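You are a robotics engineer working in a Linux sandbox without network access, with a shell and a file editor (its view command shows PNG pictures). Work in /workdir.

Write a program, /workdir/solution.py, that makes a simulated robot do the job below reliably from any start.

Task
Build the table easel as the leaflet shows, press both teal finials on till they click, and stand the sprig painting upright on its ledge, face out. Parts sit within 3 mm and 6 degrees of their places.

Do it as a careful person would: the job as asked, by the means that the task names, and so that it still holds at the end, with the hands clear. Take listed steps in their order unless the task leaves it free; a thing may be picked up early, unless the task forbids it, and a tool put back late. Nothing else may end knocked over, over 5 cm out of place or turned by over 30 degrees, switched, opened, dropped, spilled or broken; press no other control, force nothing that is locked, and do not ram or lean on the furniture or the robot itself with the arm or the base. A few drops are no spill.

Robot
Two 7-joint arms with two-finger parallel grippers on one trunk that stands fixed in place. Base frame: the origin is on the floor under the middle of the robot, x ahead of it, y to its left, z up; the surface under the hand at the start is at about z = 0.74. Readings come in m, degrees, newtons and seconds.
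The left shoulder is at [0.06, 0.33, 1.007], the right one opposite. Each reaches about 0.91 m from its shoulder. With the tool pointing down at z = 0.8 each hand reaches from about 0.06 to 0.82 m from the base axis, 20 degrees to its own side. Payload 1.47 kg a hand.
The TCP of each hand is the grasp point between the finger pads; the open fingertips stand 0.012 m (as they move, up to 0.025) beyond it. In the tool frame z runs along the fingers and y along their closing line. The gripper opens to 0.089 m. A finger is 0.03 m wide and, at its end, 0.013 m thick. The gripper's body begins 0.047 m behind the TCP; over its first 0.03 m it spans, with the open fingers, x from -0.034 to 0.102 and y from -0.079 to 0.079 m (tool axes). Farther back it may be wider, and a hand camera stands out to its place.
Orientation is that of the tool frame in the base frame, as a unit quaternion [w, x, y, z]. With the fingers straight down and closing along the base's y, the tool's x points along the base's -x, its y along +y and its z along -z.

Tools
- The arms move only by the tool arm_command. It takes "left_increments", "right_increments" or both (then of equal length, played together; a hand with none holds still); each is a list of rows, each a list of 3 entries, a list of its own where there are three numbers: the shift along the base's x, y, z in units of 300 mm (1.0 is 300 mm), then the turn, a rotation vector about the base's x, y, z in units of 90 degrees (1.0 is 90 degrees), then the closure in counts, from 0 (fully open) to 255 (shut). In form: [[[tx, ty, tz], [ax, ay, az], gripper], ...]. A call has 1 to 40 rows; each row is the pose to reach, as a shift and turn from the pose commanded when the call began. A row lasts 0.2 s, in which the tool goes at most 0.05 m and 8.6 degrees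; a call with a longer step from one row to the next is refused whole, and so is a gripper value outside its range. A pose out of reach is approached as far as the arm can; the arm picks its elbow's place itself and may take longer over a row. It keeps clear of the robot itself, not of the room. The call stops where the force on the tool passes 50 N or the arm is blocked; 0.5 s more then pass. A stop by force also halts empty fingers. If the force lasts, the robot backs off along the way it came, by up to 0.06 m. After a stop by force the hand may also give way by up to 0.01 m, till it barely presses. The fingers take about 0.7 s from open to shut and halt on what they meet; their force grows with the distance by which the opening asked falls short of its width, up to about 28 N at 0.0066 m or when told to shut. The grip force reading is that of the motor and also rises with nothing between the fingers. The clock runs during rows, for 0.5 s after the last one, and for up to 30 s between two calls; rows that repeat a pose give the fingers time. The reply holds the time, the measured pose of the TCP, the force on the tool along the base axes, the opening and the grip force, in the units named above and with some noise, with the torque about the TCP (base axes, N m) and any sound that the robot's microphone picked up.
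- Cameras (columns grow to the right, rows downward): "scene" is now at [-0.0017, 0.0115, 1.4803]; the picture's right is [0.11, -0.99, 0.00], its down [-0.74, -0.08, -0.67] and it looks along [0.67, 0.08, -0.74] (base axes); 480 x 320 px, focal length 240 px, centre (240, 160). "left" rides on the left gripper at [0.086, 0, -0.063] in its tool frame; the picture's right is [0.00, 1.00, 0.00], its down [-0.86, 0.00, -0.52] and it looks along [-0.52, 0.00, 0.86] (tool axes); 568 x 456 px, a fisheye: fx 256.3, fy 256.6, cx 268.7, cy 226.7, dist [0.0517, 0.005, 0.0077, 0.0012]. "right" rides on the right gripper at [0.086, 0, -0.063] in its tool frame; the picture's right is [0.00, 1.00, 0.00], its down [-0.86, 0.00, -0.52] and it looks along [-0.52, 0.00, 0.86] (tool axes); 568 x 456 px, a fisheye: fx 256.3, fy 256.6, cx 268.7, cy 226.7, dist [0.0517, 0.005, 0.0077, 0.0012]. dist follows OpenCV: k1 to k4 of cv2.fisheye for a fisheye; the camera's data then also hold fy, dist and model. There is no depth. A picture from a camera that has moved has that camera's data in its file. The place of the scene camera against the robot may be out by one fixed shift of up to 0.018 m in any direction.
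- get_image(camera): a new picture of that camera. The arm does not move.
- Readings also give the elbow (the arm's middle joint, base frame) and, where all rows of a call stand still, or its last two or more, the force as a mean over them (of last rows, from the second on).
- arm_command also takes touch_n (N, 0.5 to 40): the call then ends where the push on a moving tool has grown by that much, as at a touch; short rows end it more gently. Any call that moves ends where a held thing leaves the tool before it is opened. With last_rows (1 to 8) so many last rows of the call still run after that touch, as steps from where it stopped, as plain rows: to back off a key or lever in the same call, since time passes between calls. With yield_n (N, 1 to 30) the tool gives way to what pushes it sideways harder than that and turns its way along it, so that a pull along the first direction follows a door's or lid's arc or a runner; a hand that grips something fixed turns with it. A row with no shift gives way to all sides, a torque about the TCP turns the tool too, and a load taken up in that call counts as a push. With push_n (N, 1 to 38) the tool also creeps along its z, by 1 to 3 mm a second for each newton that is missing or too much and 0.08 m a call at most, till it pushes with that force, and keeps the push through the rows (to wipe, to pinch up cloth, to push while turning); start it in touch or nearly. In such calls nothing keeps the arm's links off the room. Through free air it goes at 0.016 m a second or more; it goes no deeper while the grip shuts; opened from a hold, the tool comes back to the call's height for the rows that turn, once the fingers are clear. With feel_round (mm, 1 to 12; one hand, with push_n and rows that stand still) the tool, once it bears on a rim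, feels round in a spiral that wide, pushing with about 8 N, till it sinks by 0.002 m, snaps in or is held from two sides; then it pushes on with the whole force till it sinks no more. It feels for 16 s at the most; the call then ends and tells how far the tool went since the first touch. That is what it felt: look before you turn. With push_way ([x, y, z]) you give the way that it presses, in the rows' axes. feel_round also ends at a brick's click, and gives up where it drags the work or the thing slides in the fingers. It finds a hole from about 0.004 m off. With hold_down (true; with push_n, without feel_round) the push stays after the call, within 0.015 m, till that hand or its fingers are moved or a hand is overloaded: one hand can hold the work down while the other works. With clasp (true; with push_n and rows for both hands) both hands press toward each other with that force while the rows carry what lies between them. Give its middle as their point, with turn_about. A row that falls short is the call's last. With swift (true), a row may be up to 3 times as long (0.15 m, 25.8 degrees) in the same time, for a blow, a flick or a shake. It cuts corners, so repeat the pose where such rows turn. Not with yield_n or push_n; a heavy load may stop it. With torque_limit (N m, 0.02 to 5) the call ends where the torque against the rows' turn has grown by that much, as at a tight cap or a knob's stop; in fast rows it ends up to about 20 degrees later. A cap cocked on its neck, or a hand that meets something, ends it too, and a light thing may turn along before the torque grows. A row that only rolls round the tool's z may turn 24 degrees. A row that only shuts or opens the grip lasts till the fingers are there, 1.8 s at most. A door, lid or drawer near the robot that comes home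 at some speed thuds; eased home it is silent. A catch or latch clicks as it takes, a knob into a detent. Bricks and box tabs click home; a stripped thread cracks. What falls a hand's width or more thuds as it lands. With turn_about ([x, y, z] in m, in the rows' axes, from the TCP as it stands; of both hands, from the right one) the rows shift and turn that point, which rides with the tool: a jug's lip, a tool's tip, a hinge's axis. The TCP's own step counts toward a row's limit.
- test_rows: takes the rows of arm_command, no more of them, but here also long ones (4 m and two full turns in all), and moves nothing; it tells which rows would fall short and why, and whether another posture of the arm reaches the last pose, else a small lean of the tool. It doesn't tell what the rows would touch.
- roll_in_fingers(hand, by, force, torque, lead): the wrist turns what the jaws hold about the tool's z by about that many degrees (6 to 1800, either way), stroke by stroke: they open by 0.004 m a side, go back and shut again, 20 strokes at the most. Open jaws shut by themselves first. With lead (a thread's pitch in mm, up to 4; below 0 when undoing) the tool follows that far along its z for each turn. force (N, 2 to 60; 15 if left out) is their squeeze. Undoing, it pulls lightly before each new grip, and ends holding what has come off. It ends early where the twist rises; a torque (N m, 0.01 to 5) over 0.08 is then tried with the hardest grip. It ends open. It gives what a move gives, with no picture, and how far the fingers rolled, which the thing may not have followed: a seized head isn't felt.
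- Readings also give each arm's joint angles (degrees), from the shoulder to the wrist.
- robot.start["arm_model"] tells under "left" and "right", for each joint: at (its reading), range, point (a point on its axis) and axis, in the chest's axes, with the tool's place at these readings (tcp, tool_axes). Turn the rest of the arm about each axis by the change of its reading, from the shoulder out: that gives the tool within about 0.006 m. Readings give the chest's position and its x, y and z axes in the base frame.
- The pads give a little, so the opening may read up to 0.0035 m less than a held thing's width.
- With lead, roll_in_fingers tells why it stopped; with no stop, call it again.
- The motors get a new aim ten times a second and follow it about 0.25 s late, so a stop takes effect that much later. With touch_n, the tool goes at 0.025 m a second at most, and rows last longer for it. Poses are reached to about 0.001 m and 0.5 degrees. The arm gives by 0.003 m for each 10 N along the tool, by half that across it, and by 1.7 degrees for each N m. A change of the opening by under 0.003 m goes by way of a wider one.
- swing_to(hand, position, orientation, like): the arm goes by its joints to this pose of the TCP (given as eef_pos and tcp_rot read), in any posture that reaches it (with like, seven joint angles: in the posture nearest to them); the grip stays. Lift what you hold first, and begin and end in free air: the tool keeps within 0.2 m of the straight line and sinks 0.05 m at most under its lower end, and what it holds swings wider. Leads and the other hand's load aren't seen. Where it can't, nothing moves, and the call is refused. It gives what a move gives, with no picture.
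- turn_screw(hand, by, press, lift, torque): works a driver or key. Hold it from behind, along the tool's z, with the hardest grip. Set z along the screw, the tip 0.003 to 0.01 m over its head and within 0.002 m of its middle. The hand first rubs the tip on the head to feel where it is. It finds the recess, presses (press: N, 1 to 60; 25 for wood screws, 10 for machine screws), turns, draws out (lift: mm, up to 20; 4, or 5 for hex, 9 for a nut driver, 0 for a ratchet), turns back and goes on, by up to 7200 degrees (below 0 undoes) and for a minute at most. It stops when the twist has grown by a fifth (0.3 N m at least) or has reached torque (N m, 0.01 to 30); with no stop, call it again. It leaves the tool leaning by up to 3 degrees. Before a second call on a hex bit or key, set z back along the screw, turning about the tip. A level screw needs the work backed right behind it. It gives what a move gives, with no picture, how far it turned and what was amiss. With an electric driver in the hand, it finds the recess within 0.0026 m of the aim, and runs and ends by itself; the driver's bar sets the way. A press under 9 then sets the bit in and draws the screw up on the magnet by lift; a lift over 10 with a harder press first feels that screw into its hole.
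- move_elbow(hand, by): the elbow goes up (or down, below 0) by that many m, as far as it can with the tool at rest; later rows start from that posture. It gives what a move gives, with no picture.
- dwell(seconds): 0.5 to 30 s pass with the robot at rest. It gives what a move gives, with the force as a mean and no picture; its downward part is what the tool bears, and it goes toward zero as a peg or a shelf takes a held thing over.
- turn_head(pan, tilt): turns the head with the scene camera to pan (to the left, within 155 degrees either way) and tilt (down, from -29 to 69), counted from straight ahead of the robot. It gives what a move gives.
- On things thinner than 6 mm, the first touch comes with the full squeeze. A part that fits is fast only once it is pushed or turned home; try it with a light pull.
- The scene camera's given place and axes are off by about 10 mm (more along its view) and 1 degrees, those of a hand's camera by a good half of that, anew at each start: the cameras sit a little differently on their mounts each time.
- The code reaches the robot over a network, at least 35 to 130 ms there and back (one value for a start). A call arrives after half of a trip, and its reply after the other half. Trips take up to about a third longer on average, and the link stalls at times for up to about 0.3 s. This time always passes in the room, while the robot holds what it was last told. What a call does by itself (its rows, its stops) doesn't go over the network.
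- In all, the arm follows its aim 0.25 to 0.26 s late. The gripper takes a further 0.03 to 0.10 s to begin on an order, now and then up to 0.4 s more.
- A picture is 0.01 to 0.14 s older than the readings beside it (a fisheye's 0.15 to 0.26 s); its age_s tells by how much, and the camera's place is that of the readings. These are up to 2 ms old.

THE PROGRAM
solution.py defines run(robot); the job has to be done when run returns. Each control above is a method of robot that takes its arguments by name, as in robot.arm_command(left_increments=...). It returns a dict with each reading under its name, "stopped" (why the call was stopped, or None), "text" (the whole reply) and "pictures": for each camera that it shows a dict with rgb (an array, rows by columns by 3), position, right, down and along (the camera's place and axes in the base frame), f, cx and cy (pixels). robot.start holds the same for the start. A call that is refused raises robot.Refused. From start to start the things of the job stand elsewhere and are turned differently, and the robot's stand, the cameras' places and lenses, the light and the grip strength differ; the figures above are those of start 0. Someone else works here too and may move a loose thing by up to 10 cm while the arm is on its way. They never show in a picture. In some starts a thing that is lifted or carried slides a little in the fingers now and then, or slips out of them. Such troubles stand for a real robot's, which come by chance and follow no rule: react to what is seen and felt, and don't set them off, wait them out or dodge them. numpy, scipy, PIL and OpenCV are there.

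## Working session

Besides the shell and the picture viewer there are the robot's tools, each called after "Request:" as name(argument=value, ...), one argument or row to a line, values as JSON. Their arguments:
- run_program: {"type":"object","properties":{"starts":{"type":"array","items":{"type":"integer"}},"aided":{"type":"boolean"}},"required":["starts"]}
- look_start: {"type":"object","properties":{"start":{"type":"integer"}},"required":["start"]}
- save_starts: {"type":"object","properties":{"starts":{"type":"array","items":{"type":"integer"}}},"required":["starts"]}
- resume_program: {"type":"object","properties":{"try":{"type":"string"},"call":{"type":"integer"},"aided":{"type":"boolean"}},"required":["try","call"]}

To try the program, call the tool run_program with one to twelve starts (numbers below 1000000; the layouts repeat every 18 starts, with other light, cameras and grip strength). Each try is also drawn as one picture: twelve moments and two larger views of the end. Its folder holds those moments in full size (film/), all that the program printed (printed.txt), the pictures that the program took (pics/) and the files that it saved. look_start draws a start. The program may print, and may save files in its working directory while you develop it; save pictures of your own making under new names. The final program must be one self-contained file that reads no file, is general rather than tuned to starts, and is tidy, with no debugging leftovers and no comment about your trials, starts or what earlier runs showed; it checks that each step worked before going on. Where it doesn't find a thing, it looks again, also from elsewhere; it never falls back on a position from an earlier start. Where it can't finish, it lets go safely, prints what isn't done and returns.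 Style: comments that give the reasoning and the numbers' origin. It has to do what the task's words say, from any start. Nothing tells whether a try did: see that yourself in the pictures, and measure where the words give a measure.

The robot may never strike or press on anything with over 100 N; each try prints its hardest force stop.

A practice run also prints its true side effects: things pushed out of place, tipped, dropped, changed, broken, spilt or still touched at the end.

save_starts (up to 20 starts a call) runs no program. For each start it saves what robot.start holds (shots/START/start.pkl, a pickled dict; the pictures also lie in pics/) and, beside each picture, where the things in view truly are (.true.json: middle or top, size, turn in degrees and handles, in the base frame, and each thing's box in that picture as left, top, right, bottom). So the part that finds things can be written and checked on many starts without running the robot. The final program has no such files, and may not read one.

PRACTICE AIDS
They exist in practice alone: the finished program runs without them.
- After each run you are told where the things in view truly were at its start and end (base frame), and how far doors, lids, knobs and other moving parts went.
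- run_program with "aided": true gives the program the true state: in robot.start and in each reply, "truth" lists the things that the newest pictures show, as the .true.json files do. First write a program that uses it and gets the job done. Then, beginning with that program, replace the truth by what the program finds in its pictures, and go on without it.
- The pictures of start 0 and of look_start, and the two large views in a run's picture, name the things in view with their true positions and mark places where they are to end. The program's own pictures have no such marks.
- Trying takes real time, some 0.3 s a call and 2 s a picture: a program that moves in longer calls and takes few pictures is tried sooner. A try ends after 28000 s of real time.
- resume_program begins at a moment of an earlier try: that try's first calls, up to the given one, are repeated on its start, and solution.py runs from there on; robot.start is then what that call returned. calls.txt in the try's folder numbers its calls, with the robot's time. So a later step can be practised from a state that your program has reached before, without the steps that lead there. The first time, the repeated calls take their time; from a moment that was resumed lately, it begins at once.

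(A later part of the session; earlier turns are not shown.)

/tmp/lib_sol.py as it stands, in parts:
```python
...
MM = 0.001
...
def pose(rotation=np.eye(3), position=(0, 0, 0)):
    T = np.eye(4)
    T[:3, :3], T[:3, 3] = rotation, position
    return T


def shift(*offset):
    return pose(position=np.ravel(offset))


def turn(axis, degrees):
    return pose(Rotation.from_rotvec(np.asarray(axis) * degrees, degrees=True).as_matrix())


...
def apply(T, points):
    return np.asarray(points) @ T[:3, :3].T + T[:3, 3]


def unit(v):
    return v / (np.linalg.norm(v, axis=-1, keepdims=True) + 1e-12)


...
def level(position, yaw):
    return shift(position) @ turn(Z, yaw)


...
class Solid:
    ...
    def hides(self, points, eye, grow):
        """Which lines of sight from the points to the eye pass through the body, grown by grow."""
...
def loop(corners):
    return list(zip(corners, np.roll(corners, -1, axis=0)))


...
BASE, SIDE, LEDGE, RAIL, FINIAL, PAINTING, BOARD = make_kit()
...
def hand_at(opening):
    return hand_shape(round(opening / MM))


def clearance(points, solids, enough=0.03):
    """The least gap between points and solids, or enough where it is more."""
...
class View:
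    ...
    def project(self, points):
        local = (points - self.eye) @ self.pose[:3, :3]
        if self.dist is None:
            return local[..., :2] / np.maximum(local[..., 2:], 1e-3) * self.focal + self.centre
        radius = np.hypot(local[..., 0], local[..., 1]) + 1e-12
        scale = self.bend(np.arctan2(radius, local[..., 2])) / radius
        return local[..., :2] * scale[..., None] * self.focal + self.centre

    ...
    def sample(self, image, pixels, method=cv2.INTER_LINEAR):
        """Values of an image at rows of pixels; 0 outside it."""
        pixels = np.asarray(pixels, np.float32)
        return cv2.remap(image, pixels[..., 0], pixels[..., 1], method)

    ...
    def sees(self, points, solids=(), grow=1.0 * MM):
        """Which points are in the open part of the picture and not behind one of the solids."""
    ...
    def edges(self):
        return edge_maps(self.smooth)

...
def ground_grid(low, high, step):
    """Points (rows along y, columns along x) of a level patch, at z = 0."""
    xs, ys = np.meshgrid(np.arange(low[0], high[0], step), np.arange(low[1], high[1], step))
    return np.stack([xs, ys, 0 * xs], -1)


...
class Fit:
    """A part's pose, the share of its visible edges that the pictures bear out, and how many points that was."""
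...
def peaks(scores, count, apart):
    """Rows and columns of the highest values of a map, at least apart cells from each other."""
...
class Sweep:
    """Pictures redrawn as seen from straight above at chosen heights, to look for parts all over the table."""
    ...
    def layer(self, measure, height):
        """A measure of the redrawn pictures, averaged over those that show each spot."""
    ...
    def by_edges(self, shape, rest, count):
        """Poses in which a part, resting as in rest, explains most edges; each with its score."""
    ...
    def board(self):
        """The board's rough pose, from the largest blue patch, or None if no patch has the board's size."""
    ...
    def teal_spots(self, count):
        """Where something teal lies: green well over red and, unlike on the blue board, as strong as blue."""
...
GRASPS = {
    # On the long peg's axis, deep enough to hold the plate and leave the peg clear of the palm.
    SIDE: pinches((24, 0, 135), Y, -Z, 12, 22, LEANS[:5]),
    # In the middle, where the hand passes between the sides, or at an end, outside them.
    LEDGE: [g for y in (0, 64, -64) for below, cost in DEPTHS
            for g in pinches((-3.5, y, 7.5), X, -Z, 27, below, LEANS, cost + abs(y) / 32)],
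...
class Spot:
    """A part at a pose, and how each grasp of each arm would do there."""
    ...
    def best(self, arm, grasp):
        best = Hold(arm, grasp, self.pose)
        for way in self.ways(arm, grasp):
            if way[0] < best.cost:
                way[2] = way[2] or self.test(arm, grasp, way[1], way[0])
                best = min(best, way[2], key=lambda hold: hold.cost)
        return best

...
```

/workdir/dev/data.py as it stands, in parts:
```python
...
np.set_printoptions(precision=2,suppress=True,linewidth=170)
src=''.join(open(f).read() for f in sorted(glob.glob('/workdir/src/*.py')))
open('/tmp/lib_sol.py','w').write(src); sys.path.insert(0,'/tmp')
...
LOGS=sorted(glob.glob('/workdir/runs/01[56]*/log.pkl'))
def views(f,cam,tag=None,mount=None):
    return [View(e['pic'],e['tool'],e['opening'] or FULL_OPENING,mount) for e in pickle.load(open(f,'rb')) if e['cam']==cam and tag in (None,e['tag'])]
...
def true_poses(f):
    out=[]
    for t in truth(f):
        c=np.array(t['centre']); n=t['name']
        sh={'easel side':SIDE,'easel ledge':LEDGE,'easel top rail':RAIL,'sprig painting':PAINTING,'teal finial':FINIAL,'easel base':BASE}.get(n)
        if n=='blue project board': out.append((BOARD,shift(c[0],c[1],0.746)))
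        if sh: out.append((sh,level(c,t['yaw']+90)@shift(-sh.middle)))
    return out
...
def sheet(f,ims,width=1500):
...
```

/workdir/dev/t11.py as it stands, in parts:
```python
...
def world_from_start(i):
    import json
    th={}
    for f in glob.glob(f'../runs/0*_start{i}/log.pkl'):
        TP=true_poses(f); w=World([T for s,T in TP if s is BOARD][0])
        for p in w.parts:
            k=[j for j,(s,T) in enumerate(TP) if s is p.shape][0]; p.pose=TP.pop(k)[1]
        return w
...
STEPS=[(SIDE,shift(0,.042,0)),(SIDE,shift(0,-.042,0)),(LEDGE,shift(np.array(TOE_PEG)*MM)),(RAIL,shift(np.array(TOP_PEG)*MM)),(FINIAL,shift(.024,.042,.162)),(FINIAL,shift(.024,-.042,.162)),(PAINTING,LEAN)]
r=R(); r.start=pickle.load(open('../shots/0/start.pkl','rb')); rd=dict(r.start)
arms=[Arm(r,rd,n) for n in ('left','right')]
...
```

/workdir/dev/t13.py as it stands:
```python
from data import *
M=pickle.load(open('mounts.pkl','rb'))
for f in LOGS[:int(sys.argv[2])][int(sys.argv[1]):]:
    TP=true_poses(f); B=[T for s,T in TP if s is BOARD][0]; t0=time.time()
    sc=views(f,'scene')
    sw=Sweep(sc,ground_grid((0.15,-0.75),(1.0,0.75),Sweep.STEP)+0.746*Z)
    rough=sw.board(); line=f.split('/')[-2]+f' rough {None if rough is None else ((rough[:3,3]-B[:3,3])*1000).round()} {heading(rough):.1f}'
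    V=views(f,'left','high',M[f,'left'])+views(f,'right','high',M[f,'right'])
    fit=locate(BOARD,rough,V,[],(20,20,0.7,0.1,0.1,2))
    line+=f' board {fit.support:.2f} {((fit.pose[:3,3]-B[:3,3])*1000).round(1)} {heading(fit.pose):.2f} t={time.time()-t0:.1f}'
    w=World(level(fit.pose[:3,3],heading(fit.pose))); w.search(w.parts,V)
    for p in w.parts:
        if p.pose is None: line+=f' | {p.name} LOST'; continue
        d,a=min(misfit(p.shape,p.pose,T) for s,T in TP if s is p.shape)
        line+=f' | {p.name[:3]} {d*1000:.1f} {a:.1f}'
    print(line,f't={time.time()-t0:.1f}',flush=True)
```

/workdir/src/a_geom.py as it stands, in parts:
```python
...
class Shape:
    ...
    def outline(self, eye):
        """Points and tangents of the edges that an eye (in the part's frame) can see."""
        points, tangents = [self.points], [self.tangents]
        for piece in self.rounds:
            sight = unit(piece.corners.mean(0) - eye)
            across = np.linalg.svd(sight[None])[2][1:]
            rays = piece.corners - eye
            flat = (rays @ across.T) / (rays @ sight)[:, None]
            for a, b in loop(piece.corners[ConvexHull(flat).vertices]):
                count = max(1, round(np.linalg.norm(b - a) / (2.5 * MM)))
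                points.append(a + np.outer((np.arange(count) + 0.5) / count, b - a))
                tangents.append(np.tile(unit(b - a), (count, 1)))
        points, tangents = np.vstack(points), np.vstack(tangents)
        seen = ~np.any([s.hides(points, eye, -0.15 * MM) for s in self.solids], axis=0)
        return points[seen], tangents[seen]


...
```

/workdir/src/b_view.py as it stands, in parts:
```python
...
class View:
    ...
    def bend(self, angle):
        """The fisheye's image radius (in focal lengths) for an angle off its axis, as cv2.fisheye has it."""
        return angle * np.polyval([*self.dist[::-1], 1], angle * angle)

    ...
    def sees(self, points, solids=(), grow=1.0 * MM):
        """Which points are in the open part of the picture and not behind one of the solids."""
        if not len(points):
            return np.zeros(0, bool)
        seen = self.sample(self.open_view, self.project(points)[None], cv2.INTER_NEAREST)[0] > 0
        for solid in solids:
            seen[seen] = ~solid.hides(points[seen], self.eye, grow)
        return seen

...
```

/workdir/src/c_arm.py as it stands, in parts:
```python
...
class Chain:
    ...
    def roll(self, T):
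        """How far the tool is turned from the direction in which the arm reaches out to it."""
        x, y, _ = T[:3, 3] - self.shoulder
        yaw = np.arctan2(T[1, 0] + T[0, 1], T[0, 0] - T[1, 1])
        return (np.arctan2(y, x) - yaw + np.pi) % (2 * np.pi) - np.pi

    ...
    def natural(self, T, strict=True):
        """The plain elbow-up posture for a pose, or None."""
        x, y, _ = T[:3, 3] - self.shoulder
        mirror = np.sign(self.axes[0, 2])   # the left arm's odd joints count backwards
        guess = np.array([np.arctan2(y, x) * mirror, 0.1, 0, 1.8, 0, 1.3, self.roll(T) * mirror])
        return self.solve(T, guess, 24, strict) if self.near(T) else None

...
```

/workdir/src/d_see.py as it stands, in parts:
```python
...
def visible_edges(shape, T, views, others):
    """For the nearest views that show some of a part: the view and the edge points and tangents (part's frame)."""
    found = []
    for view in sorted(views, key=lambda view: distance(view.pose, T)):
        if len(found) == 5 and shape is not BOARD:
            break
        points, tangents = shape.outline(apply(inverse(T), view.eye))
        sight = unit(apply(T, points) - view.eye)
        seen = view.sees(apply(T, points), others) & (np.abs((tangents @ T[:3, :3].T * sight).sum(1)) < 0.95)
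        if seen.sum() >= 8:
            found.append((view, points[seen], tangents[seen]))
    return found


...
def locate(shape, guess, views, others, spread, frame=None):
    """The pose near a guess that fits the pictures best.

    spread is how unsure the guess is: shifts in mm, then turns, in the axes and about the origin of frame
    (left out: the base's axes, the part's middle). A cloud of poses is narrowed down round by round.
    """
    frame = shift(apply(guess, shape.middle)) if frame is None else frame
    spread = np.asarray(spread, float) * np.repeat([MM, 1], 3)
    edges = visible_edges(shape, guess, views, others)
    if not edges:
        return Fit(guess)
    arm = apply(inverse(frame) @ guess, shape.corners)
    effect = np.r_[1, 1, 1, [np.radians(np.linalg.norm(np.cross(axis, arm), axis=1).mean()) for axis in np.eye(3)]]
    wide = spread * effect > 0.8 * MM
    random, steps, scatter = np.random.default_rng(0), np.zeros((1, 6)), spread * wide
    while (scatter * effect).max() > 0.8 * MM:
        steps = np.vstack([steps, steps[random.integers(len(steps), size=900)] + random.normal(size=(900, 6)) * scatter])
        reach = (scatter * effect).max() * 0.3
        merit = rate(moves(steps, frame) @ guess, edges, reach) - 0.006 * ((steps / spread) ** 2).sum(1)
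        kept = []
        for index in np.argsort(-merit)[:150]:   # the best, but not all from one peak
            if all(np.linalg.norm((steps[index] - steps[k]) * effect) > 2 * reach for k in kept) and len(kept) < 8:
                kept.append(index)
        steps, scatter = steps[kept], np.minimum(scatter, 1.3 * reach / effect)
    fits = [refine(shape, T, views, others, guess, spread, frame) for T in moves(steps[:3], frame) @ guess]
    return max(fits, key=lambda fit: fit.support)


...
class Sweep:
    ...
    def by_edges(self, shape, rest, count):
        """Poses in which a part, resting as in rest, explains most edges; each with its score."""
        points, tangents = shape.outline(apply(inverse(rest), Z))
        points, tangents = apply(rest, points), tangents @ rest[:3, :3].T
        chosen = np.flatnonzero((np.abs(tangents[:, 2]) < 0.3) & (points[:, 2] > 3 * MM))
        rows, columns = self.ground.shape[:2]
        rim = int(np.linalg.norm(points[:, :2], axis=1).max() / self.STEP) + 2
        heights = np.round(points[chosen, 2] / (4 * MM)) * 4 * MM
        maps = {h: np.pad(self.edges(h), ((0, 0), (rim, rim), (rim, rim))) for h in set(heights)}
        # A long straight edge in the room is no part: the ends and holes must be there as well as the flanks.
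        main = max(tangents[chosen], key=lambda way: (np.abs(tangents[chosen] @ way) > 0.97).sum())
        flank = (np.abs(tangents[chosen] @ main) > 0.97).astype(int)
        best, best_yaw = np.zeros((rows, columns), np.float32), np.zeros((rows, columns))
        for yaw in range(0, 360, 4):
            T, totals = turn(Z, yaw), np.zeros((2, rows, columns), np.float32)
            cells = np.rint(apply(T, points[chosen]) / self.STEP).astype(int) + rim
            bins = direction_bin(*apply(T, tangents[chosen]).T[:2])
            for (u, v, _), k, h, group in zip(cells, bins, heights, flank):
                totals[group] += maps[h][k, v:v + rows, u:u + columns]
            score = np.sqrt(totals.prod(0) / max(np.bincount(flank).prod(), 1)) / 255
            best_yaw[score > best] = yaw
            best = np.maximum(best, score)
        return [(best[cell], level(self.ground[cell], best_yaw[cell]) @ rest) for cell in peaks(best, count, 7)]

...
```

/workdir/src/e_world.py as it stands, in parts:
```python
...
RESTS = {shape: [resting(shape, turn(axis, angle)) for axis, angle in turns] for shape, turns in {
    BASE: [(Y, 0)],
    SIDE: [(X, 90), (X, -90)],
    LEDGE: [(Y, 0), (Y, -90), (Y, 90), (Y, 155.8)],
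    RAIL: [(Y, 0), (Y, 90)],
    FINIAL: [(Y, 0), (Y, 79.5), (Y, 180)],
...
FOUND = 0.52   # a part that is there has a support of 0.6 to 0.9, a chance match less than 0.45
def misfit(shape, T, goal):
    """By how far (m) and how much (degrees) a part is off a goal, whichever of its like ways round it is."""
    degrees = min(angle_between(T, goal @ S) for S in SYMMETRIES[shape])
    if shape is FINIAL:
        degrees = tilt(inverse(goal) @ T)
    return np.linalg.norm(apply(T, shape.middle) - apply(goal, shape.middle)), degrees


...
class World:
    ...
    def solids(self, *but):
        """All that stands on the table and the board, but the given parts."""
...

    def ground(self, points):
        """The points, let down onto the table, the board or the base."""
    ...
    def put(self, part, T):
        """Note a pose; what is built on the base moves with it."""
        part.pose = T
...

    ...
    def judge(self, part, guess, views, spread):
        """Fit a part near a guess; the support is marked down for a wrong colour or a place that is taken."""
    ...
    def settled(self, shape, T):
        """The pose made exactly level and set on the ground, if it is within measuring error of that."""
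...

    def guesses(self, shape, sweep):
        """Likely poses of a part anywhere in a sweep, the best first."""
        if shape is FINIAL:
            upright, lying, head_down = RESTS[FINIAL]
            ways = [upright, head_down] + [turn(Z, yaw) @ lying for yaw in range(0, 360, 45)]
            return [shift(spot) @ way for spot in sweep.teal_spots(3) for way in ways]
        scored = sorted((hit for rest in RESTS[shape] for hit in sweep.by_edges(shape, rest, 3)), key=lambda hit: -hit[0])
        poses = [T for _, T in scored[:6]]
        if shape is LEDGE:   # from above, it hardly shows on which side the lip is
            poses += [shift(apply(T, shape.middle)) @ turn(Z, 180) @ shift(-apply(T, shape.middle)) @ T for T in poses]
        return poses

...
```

```bash
cd /workdir/dev; cat > t14.py <<'E'
from data import *
ims=[]
for f in LOGS:
    sc=views(f,'scene')
    sw=Sweep(sc,ground_grid((0.15,-0.75),(1.0,0.75),Sweep.STEP)+0.746*Z)
    def blue(flat):
        red, _, blue = cv2.split(flat + 8)
        return (blue - red) / (blue + red)
    b=sw.layer(blue,0); flat=sc[0].sample(sc[0].smooth,sc[0].project(sw.ground))
    TP=true_poses(f); B=[T for s,T in TP if s is BOARD][0]; r=sw.board()
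    print(f[-22:],None if r is None else ((r[:3,3]-B[:3,3])*1000).round())
    if any(k in f for k in ('start7','start3','start12')):
        ims+=[sc[0].rgb.astype(np.uint8),np.ascontiguousarray(np.rot90(flat.astype(np.uint8))[:,::-1]),np.ascontiguousarray(np.rot90(np.dstack([np.clip(b*1000+100,0,255).astype(np.uint8)]*3))[:,::-1])]
sheet('/workdir/pics/a.png',ims,1500)
E
python t14.py; cat > t12.py <<'E'
exec(open('t11.py').read().split('for i in range(18)')[0])
w=world_from_start(4); p=[p for p in w.parts if p.shape is LEDGE][0]
for k,s in enumerate((1,-1)):
    w.parts[1+k].seat=shift(0,.042*s,0); w.parts[1+k].pose=w.base.pose@w.parts[1+k].seat
sp=Spot(w,p,p.pose); en=Spot(w,p,w.base.pose@STEPS[2][1],0.045)
for a in arms:
  print(a.name,[(i,round(sp.best(a,g).cost,1),round(en.best(a,g).cost,1)) for i,g in enumerate(GRASPS[LEDGE]) if min(sp.best(a,g).cost,en.best(a,g).cost)<99])
g=GRASPS[LEDGE][14]; T=p.pose@g.pose; print(clearance(apply(T,hand_at(g.width).corners),sp.slabs),clearance(apply(T,hand_at(g.width+0.008).corners),sp.slabs),arms[0].chain.natural(T),p.pose[2,3])
E
python t12.py
```

```text
uns/015_start1/log.pkl [ 0. -2.  0.]
ns/015_start12/log.pkl [ -2. -23.   0.]
uns/015_start7/log.pkl None
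uns/016_start0/log.pkl [-22.  18.   0.]
ns/016_start11/log.pkl [ 10. -17.   0.]
ns/016_start13/log.pkl [18.  2.  0.]
ns/016_start14/log.pkl [ 9. -1.  0.]
ns/016_start15/log.pkl [-1. -9.  0.]
uns/016_start2/log.pkl [ 4. -9.  0.]
uns/016_start3/log.pkl [48.  5.  0.]
uns/016_start4/log.pkl [ 3. -1.  0.]
uns/016_start5/log.pkl [-6. 12.  0.]
uns/016_start6/log.pkl [ 2. -7.  0.]
uns/016_start9/log.pkl [5. 0. 0.]
left [(0, inf, np.float64(2.4)), (1, inf, np.float64(1.7)), (14, inf, np.float64(2.2)), (15, inf, np.float64(1.5)), (58, np.float64(0.6), inf), (59, np.float64(0.6), inf), (62, np.float64(1.1), inf), (63, np.float64(1.1), inf), (67, np.float64(1.5), inf), (72, np.float64(0.6), inf), (73, np.float64(0.6), inf), (76, np.float64(1.1), inf), (77, np.float64(1.1), inf), (81, np.float64(1.5), inf)]
right [(0, inf, np.float64(1.6)), (1, inf, np.float64(2.3)), (14, inf, np.float64(1.5)), (15, inf, np.float64(2.1))]
0.0010000000000000009 0.0018000000000000238 [ 0.22 -0.26 -0.    3.   -0.    0.4  -1.37] 0.7395
```

View /workdir/pics/a.png

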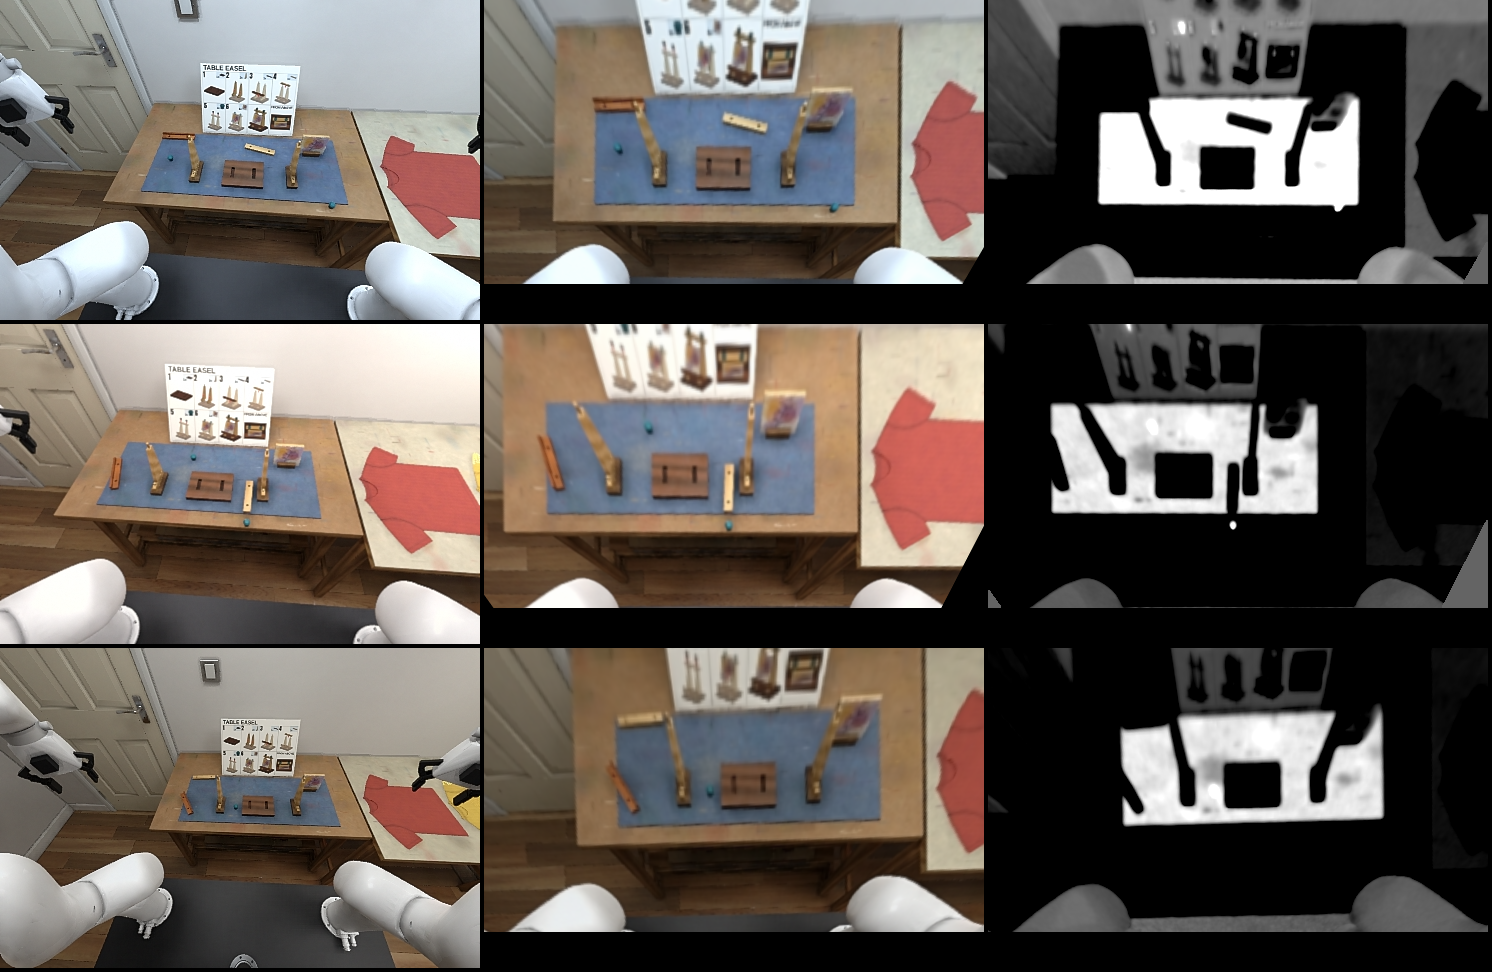

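```bash
cd /workdir; cat > dev/ed.py <<'E'
def sub(f,a,b,n=1):
    f='/workdir/src/'+{'a':'a_geom.py','b':'b_view.py','c':'c_arm.py','d':'d_see.py','e':'e_world.py','f':'f_plan.py','g':'g_job.py'}.get(f,f)
    s=open(f).read(); assert a in s,(f,a); assert n!=1 or s.count(a)==1,(f,a,s.count(a)); open(f,'w').write(s.replace(a,b))
E
cd dev; python - <<'E'
from ed import sub
sub('d','''        patch = cv2.morphologyEx((self.layer(blue, 0) > 0.03).astype(np.uint8), cv2.MORPH_OPEN, np.ones((3, 3)))
''','''        blueness = self.layer(blue, 0)   # judged against the bluest tenth, since the colour cast varies
        patch = (blueness > np.percentile(blueness, 90) - 0.08).astype(np.uint8)
        patch = cv2.morphologyEx(patch, cv2.MORPH_OPEN, np.ones((5, 5)))
        patch = cv2.morphologyEx(patch, cv2.MORPH_CLOSE, np.ones((17, 17)))   # bridges the parts that lie on it
''')
sub('f',"DEPTHS = ((5, 0), (0, 3))","DEPTHS = ((5, 0), (-0.5, 3))")
E
python t14.py; sed -i 's/(20,20,0.7,0.1,0.1,2)/(28,20,0.7,0.1,0.1,2)/' t13.py; python -m cProfile -s cumtime t13.py 3 4 | head -60
```

```text
uns/015_start1/log.pkl [-3. -2.  0.]
ns/015_start12/log.pkl [  2. -26.   0.]
uns/015_start7/log.pkl [-17.   9.   0.]
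uns/016_start0/log.pkl [-22.  17.   0.]
ns/016_start11/log.pkl [ 10. -18.   0.]
ns/016_start13/log.pkl [17.  2.  0.]
ns/016_start14/log.pkl [-9. -1.  0.]
ns/016_start15/log.pkl [ -1. -10.   0.]
uns/016_start2/log.pkl [  2. -11.   0.]
uns/016_start3/log.pkl [47.  5.  0.]
uns/016_start4/log.pkl [ 3. -1.  0.]
uns/016_start5/log.pkl [-12.  13.   0.]
uns/016_start6/log.pkl [-20.  -7.   0.]
uns/016_start9/log.pkl [-13.   0.   0.]
016_start0 rough [-22.  17.   0.] 0.6 board 0.68 [ 0.2 -0.3 -0.9] -0.04 t=5.9 | bas 1.1 0.0 | sid 0.3 0.2 | sid 1.7 0.5 | pai 2.1 0.3 | rai 1.1 0.5 | led 1.1 2.6 | fin 0.5 0.0 | fin 0.5 0.0 t=51.2
         11001058 function calls (10984760 primitive calls) in 52.511 seconds

   Ordered by: cumulative time

   ncalls  tottime  percall  cumtime  percall filename:lineno(function)
    511/1    0.008    0.000   52.519   52.519 {built-in method builtins.exec}
        1    0.007    0.007   52.519   52.519 t13.py:1(<module>)
        1    0.003    0.003   45.275   45.275 lib_sol.py:1060(search)
       63    0.111    0.002   40.753    0.647 lib_sol.py:785(locate)
       62    0.007    0.000   37.863    0.611 lib_sol.py:1018(judge)
      189    0.534    0.003   26.230    0.139 lib_sol.py:760(refine)
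      439    0.141    0.000   18.901    0.043 lib_sol.py:705(visible_edges)
     2743    3.950    0.001   13.324    0.005 lib_sol.py:196(outline)
      128    1.617    0.013    9.802    0.077 lib_sol.py:719(rate)
        4    0.000    0.000    7.382    1.846 lib_sol.py:1048(guesses)
     3481    0.691    0.000    7.314    0.002 lib_sol.py:387(sees)
     1534    0.008    0.000    7.139    0.005 {built-in method builtins.sorted}
       20    0.001    0.000    7.060    0.353 lib_sol.py:1054(<genexpr>)
        6    3.508    0.585    7.059    1.176 lib_sol.py:860(by_edges)
    76379    4.733    0.000    6.875    0.000 lib_sol.py:115(hides)
    29680    5.079    0.000    6.821    0.000 lib_sol.py:350(project)
     5711    2.126    0.000    6.380    0.001 lib_sol.py:734(nearest_edges)
   394529    4.198    0.000    4.198    0.000 {method 'reduce' of 'numpy.ufunc' objects}
   433608    2.343    0.000    4.169    0.000 _linalg.py:2623(norm)
       84    2.622    0.031    3.658    0.044 lib_sol.py:420(edge_maps)
        9    0.371    0.041    3.603    0.400 lib_sol.py:849(layer)
      668    0.009    0.000    3.541    0.005 lib_sol.py:404(edges_near)
       71    0.005    0.000    3.068    0.043 __init__.py:1(<module>)
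   160095    0.907    0.000    2.920    0.000 lib_sol.py:53(unit)
       62    0.023    0.000    2.637    0.043 lib_sol.py:813(redness)
    44/32    0.001    0.000    2.377    0.074 functools.py:1009(__get__)
    21386    0.058    0.000    2.184    0.000 lib_sol.py:366(sample)
    29649    0.051    0.000    2.101    0.000 {method 'mean' of 'numpy.ndarray' objects}
       72    0.001    0.000    2.085    0.029 lib_sol.py:845(edge_layers)
    29711    0.554    0.000    2.053    0.000 _methods.py:117(_mean)
    21386    2.025    0.000    2.025    0.000 {remap}
       12    0.000    0.000    1.925    0.160 lib_sol.py:400(edges)
      122    0.014    0.000    1.883    0.015 lib_sol.py:432(widen)
   169493    0.234    0.000    1.792    0.000 {built-in method builtins.all}
    29691    0.396    0.000    1.715    0.000 lib_sol.py:346(bend)
   142381    0.529    0.000    1.455    0.000 lib_sol.py:806(<genexpr>)
    629/1    0.009    0.000    1.337    1.337 <frozen importlib._bootstrap>:1349(_find_and_load)
    627/1    0.004    0.000    1.337    1.337 <frozen importlib._bootstrap>:1304(_find_and_load_unlocked)
    600/1    0.004    0.000    1.337    1.337 <frozen importlib._bootstrap>:911(_load_unlocked)
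    490/1    0.002    0.000    1.336    1.336 <frozen importlib._bootstrap_external>:1017(exec_module)
   1474/3    0.003    0.000    1.336    0.445 <frozen importlib._bootstrap>:480(_call_with_frames_removed)
        2    0.000    0.000    1.332    0.666 data.py:1(<module>)
    29691    0.946    0.000    1.310    0.000 _polynomial_impl.py:711(polyval)
   150255    0.608    0.000    1.303    0.000 _shape_base_impl.py:1211(tile)
     1419    1.284    0.001    1.284    0.001 {GaussianBlur}
    81369    0.083    0.000    1.128    0.000 {method 'max' of 'numpy.ndarray' objects}
    86933    0.051    0.000    1.078    0.000 _methods.py:41(_amax)
    79733    0.069    0.000    1.045    0.000 {method 'min' of 'numpy.ndarray' objects}
    85297    0.051    0.000    1.026    0.000 _methods.py:45(_amin)
   181547    1.014    0.000    1.014    0.000 {built-in method numpy.array}
   144452    0.748    0.000    0.943    0.000 numeric.py:910(outer)
        1    0.000    0.000    0.912    0.912 lib_sol.py:1(<module>)
     7019    0.427    0.000    0.835    0.000 lib_sol.py:698(moves)
   499/98    0.001    0.000    0.700    0.007 {built-in method builtins.__import__}
```

```bash
cd /workdir/dev; python - <<'E'
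from ed import sub
sub('a','''            for a, b in loop(piece.corners[ConvexHull(flat).vertices]):
                count = max(1, round(np.linalg.norm(b - a) / (2.5 * MM)))
                points.append(a + np.outer((np.arange(count) + 0.5) / count, b - a))
                tangents.append(np.tile(unit(b - a), (count, 1)))
''','''            rim = piece.corners[ConvexHull(flat).vertices]
            spans = np.roll(rim, -1, axis=0) - rim
            counts = np.maximum(1, np.rint(np.linalg.norm(spans, axis=1) / (2.5 * MM))).astype(int)
            index = np.repeat(np.arange(len(rim)), counts)
            share = (np.arange(len(index)) - (np.cumsum(counts) - counts)[index] + 0.5) / counts[index]
            points.append(rim[index] + spans[index] * share[:, None])
            tangents.append(unit(spans[index]))
''')
sub('b','''        for solid in solids:
            seen[seen] = ~solid.hides(points[seen], self.eye, grow)
''','''        low, high = np.minimum(points.min(0), self.eye) - abs(grow), np.maximum(points.max(0), self.eye) + abs(grow)
        for solid in solids:
            if (solid.low < high).all() and (solid.high > low).all():
                seen[seen] = ~solid.hides(points[seen], self.eye, grow)
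''')
sub('b',"return angle * np.polyval([*self.dist[::-1], 1], angle * angle)","""square, (k1, k2, k3, k4) = angle * angle, self.dist
        return angle * (1 + square * (k1 + square * (k2 + square * (k3 + square * k4))))""")
sub('d','''            break
        points, tangents = shape.outline''','''            break
        if not view.sees(apply(T, np.vstack([shape.corners, shape.points]))).any():
            continue
        points, tangents = shape.outline''')
sub('d','''        for index in np.argsort(-merit)[:150]:   # the best, but not all from one peak
            if all(np.linalg.norm((steps[index] - steps[k]) * effect) > 2 * reach for k in kept) and len(kept) < 8:
                kept.append(index)
''','''        while len(kept) < 8 and merit.max() > best - 0.12:   # the best, but not all from one peak
            kept.append(merit.argmax())
            merit[np.linalg.norm((steps - steps[kept[-1]]) * effect, axis=1) < 2 * reach] = -np.inf
''')
sub('d','''        kept = []
''','''        kept, best = [], merit.max()
''')
s=open('/workdir/src/e_world.py').read()
i=s.index('    def guesses(self')
s=s[:i]+'''    def variants(self, shape, T):
        """The other ways in which a part could lie at the same place, lengthwise as in T."""
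        spot = self.ground(apply(T, shape.middle))
        if shape is FINIAL:
            upright, lying, head_down = RESTS[FINIAL]
            return [shift(spot) @ way for way in [upright, head_down] + [turn(Z, yaw) @ lying for yaw in range(0, 360, 45)]]
        if shape in (LEDGE, RAIL):
            yaw = np.degrees(np.arctan2(-T[0, 1], T[1, 1]))
            return [level(spot, yaw + half) @ rest for rest in RESTS[shape] for half in (0, 180)[:1 + (shape is LEDGE)]]
        return []

    def confirm(self, part, guess, views):
        """Settle from close pictures just how a loose part lies. From afar a lip or a finial's foot hardly shows."""
        spread = (4, 4, 1.5, 2, 2, 15 if part.shape is FINIAL else 3)
        best = self.judge(part, guess, views, spread)
        for T in self.variants(part.shape, best.pose):
            if np.any(np.array(misfit(part.shape, T, best.pose)) > (4 * MM, 25)):
                fit = self.judge(part, T, views, spread)
                best = fit if fit.support > best.support + 0.01 else best
        if best.support > FOUND:
            self.put(part, self.settled(part.shape, best.pose))
        return best.support > FOUND

    def guesses(self, part, sweep):
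        """Likely poses of a part anywhere in a sweep, the likeliest first."""
        if part.home is not None:
            yield self.board @ part.home
        if part.shape is FINIAL:
            yield from itertools.chain(*zip(*(self.variants(FINIAL, shift(spot)) for spot in sweep.teal_spots(4))))
            return
        for rest in RESTS[part.shape]:
            for T in sweep.by_edges(part.shape, rest, 4):
                yield T
                if part.shape is LEDGE:   # from above, it hardly shows on which side the lip is
                    yield shift(apply(T, LEDGE.middle)) @ turn(Z, 180) @ shift(-apply(T, LEDGE.middle)) @ T

    def search(self, parts, views, middle=None):
        """Look for lost parts in the pictures, all over the table or round a point."""
        centre, half = (self.board[:2, 3] - (0.05, 0), (0.26, 0.56)) if middle is None else (middle[:2], 0.2)
        sweep = Sweep(views, self.ground(ground_grid(centre - half, centre + half, Sweep.STEP)))
        for part in parts:
            best, taken = Fit(None), self.solids(part)
            for T in self.guesses(part, sweep):
                if clearance(apply(T, [part.shape.middle]), taken) > -2 * MM:
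                    fit = self.judge(part, T, views, (4, 4, 1.5, 2, 2, 15 if part.shape is FINIAL else 3))
                    best = max(best, fit, key=lambda fit: fit.support)
                if best.support > FOUND + 0.08:
                    break
            if best.support > FOUND:
                self.put(part, self.settled(part.shape, best.pose))

'''
open('/workdir/src/e_world.py','w').write(s)
sub('d','''"""Poses in which a part, resting as in rest, explains most edges; each with its score."""''','''"""Poses in which a part, resting as in rest, explains most edges."""''')
sub('d',"return [(best[cell], level(self.ground[cell], best_yaw[cell]) @ rest) for cell in peaks(best, count, 7)]","return [level(self.ground[cell], best_yaw[cell]) @ rest for cell in peaks(best, count, 7)]")
sub('t13.py'.replace('t13.py','../dev/t13.py'),"    for p in w.parts:\n","""    t1=time.time()
    for p in w.parts[4:]:
        if p.pose is not None: w.confirm(p,p.pose,V)
    line+=f' conf {time.time()-t1:.1f}'
    for p in w.parts:
""")
E
export OMP_NUM_THREADS=1 OPENBLAS_NUM_THREADS=1; (python t13.py 0 7 > /tmp/a.txt 2>&1 &  python t13.py 7 14 > /tmp/b.txt 2>&1; wait); cat /tmp/a.txt /tmp/b.txt
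```

```text
015_start1 rough [-3. -2.  0.] -0.5 board 0.59 [ 0.2  0.4 -1.3] -0.03 t=5.6 conf 9.3 | bas 1.5 0.1 | sid 3.6 0.7 | sid 1.3 0.5 | pai 1.0 0.5 | rai 4.8 2.0 | led 8.6 180.0 | fin 3.9 0.4 | fin 1.0 0.0 t=33.7
015_start12 rough [  2. -26.   0.] -1.7 board 0.72 [ 0.2  0.1 -1.4] 0.06 t=6.9 conf 10.5 | bas 1.5 0.2 | sid 1.3 0.4 | sid 0.2 0.2 | pai 1.2 0.7 | rai 1.5 0.3 | led 1.0 0.2 | fin 1.1 0.0 | fin 1.0 0.0 t=23.6
015_start7 rough [-17.   9.   0.] -0.7 board 0.75 [ 0.3  0.2 -1.7] 0.03 t=5.3 conf 9.5 | bas 1.7 0.0 | sid 1.6 0.2 | sid 0.8 0.6 | pai 1.4 0.6 | rai 1.6 8.0 | led 2.2 3.4 | fin 1.2 0.0 | fin 1.3 0.0 t=20.9
016_start0 rough [-22.  17.   0.] 0.6 board 0.68 [ 0.2 -0.3 -0.9] -0.04 t=5.3 conf 10.1 | bas 1.1 0.0 | sid 0.3 0.2 | sid 1.7 0.5 | pai 2.3 0.4 | rai 1.1 0.5 | led 1.1 0.2 | fin 0.5 0.0 | fin 0.5 0.0 t=20.8
016_start11 rough [ 10. -18.   0.] 0.4 board 0.75 [ 0.2  0.1 -1.3] 0.02 t=5.4 conf 11.3 | bas 1.4 0.0 | sid 1.0 0.1 | sid 0.9 0.0 | pai 1.5 0.7 | rai 1.4 0.1 | led 0.9 0.2 | fin 0.8 0.0 | fin 1.8 0.0 t=23.2
016_start13 rough [17.  2.  0.] 0.5 board 0.76 [-0.1  0.   0. ] -0.03 t=5.3 conf 11.2 | bas 0.4 0.0 | sid 0.7 0.2 | sid 0.6 0.5 | pai 0.4 0.4 | rai 1.1 4.2 | led 0.7 0.2 | fin 0.5 0.0 | fin 0.6 0.0 t=23.1
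016_start14 rough [-9. -1.  0.] 0.0 board 0.75 [ 0.3 -0.1 -0.7] -0.02 t=8.7 conf 9.2 | bas 0.7 0.1 | sid 0.8 0.5 | sid 0.8 0.5 | pai 1.4 0.5 | rai 0.9 0.1 | led 1.1 0.1 | fin 0.2 0.0 | fin 1.2 0.0 t=24.1
016_start15 rough [ -1. -10.   0.] 0.0 board 0.74 [ 0.  -0.  -1.4] -0.01 t=8.8 conf 14.2 | bas 1.5 0.1 | sid 0.9 0.3 | sid 0.3 0.1 | pai 1.0 0.5 | rai 1.2 4.0 | led 1.7 3.2 | fin 1.0 0.0 | fin 1.0 0.0 t=31.1
016_start2 rough [  2. -11.   0.] 0.0 board 0.73 [ 0.2 -0.3 -1.2] -0.05 t=7.9 conf 11.2 | bas 1.2 0.1 | sid 0.6 0.8 | sid 0.6 0.5 | pai 1.2 0.4 | rai 1.3 0.3 | led 0.8 0.1 | fin 0.7 0.0 | fin 0.7 0.0 t=25.7
016_start3 rough [47.  5.  0.] 1.5 board 0.71 [ 0.2  0.1 -0.8] 0.02 t=5.7 conf 9.1 | bas 0.9 0.0 | sid 0.7 0.3 | sid 1.0 0.1 | pai 2.0 0.4 | rai 1.2 0.2 | led 0.9 0.4 | fin 0.5 0.0 | fin 0.3 0.0 t=21.7
016_start4 rough [ 3. -1.  0.] 0.0 board 0.73 [ 0.3 -0.1 -1.1] 0.03 t=5.5 conf 9.8 | bas 1.1 0.1 | sid 1.0 0.8 | sid 0.8 0.1 | pai 1.8 0.5 | rai 1.1 0.8 | led 6.1 179.9 | fin 0.6 0.0 | fin 0.6 0.0 t=20.9
016_start5 rough [-12.  13.   0.] -0.7 board 0.73 [ 0.3  0.2 -0.6] 0.00 t=4.8 conf 10.7 | bas 0.7 0.1 | sid 0.9 0.6 | sid 0.2 0.3 | pai 0.8 0.5 | rai 0.7 0.4 | led 0.3 0.1 | fin 0.7 0.0 | fin 0.2 0.0 t=20.5
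016_start6 rough [-20.  -7.   0.] 0.0 board 0.74 [ 0.1 -0.1 -1. ] 0.02 t=5.6 conf 9.7 | bas 1.0 0.0 | sid 0.8 0.2 | sid 0.5 0.5 | pai 0.8 0.7 | rai 1.1 0.3 | led 0.7 0.2 | fin 0.7 0.0 | fin 0.7 0.0 t=20.7
016_start9 rough [-13.   0.   0.] 0.0 board 0.75 [ 0.3 -0.1 -0.6] -0.01 t=6.0 conf 9.7 | bas 0.7 0.1 | sid 0.5 0.8 | sid 0.1 0.1 | pai 0.5 0.6 | rai 0.7 0.3 | led 0.2 0.2 | fin 0.2 0.0 | fin 0.3 0.0 t=22.6
```

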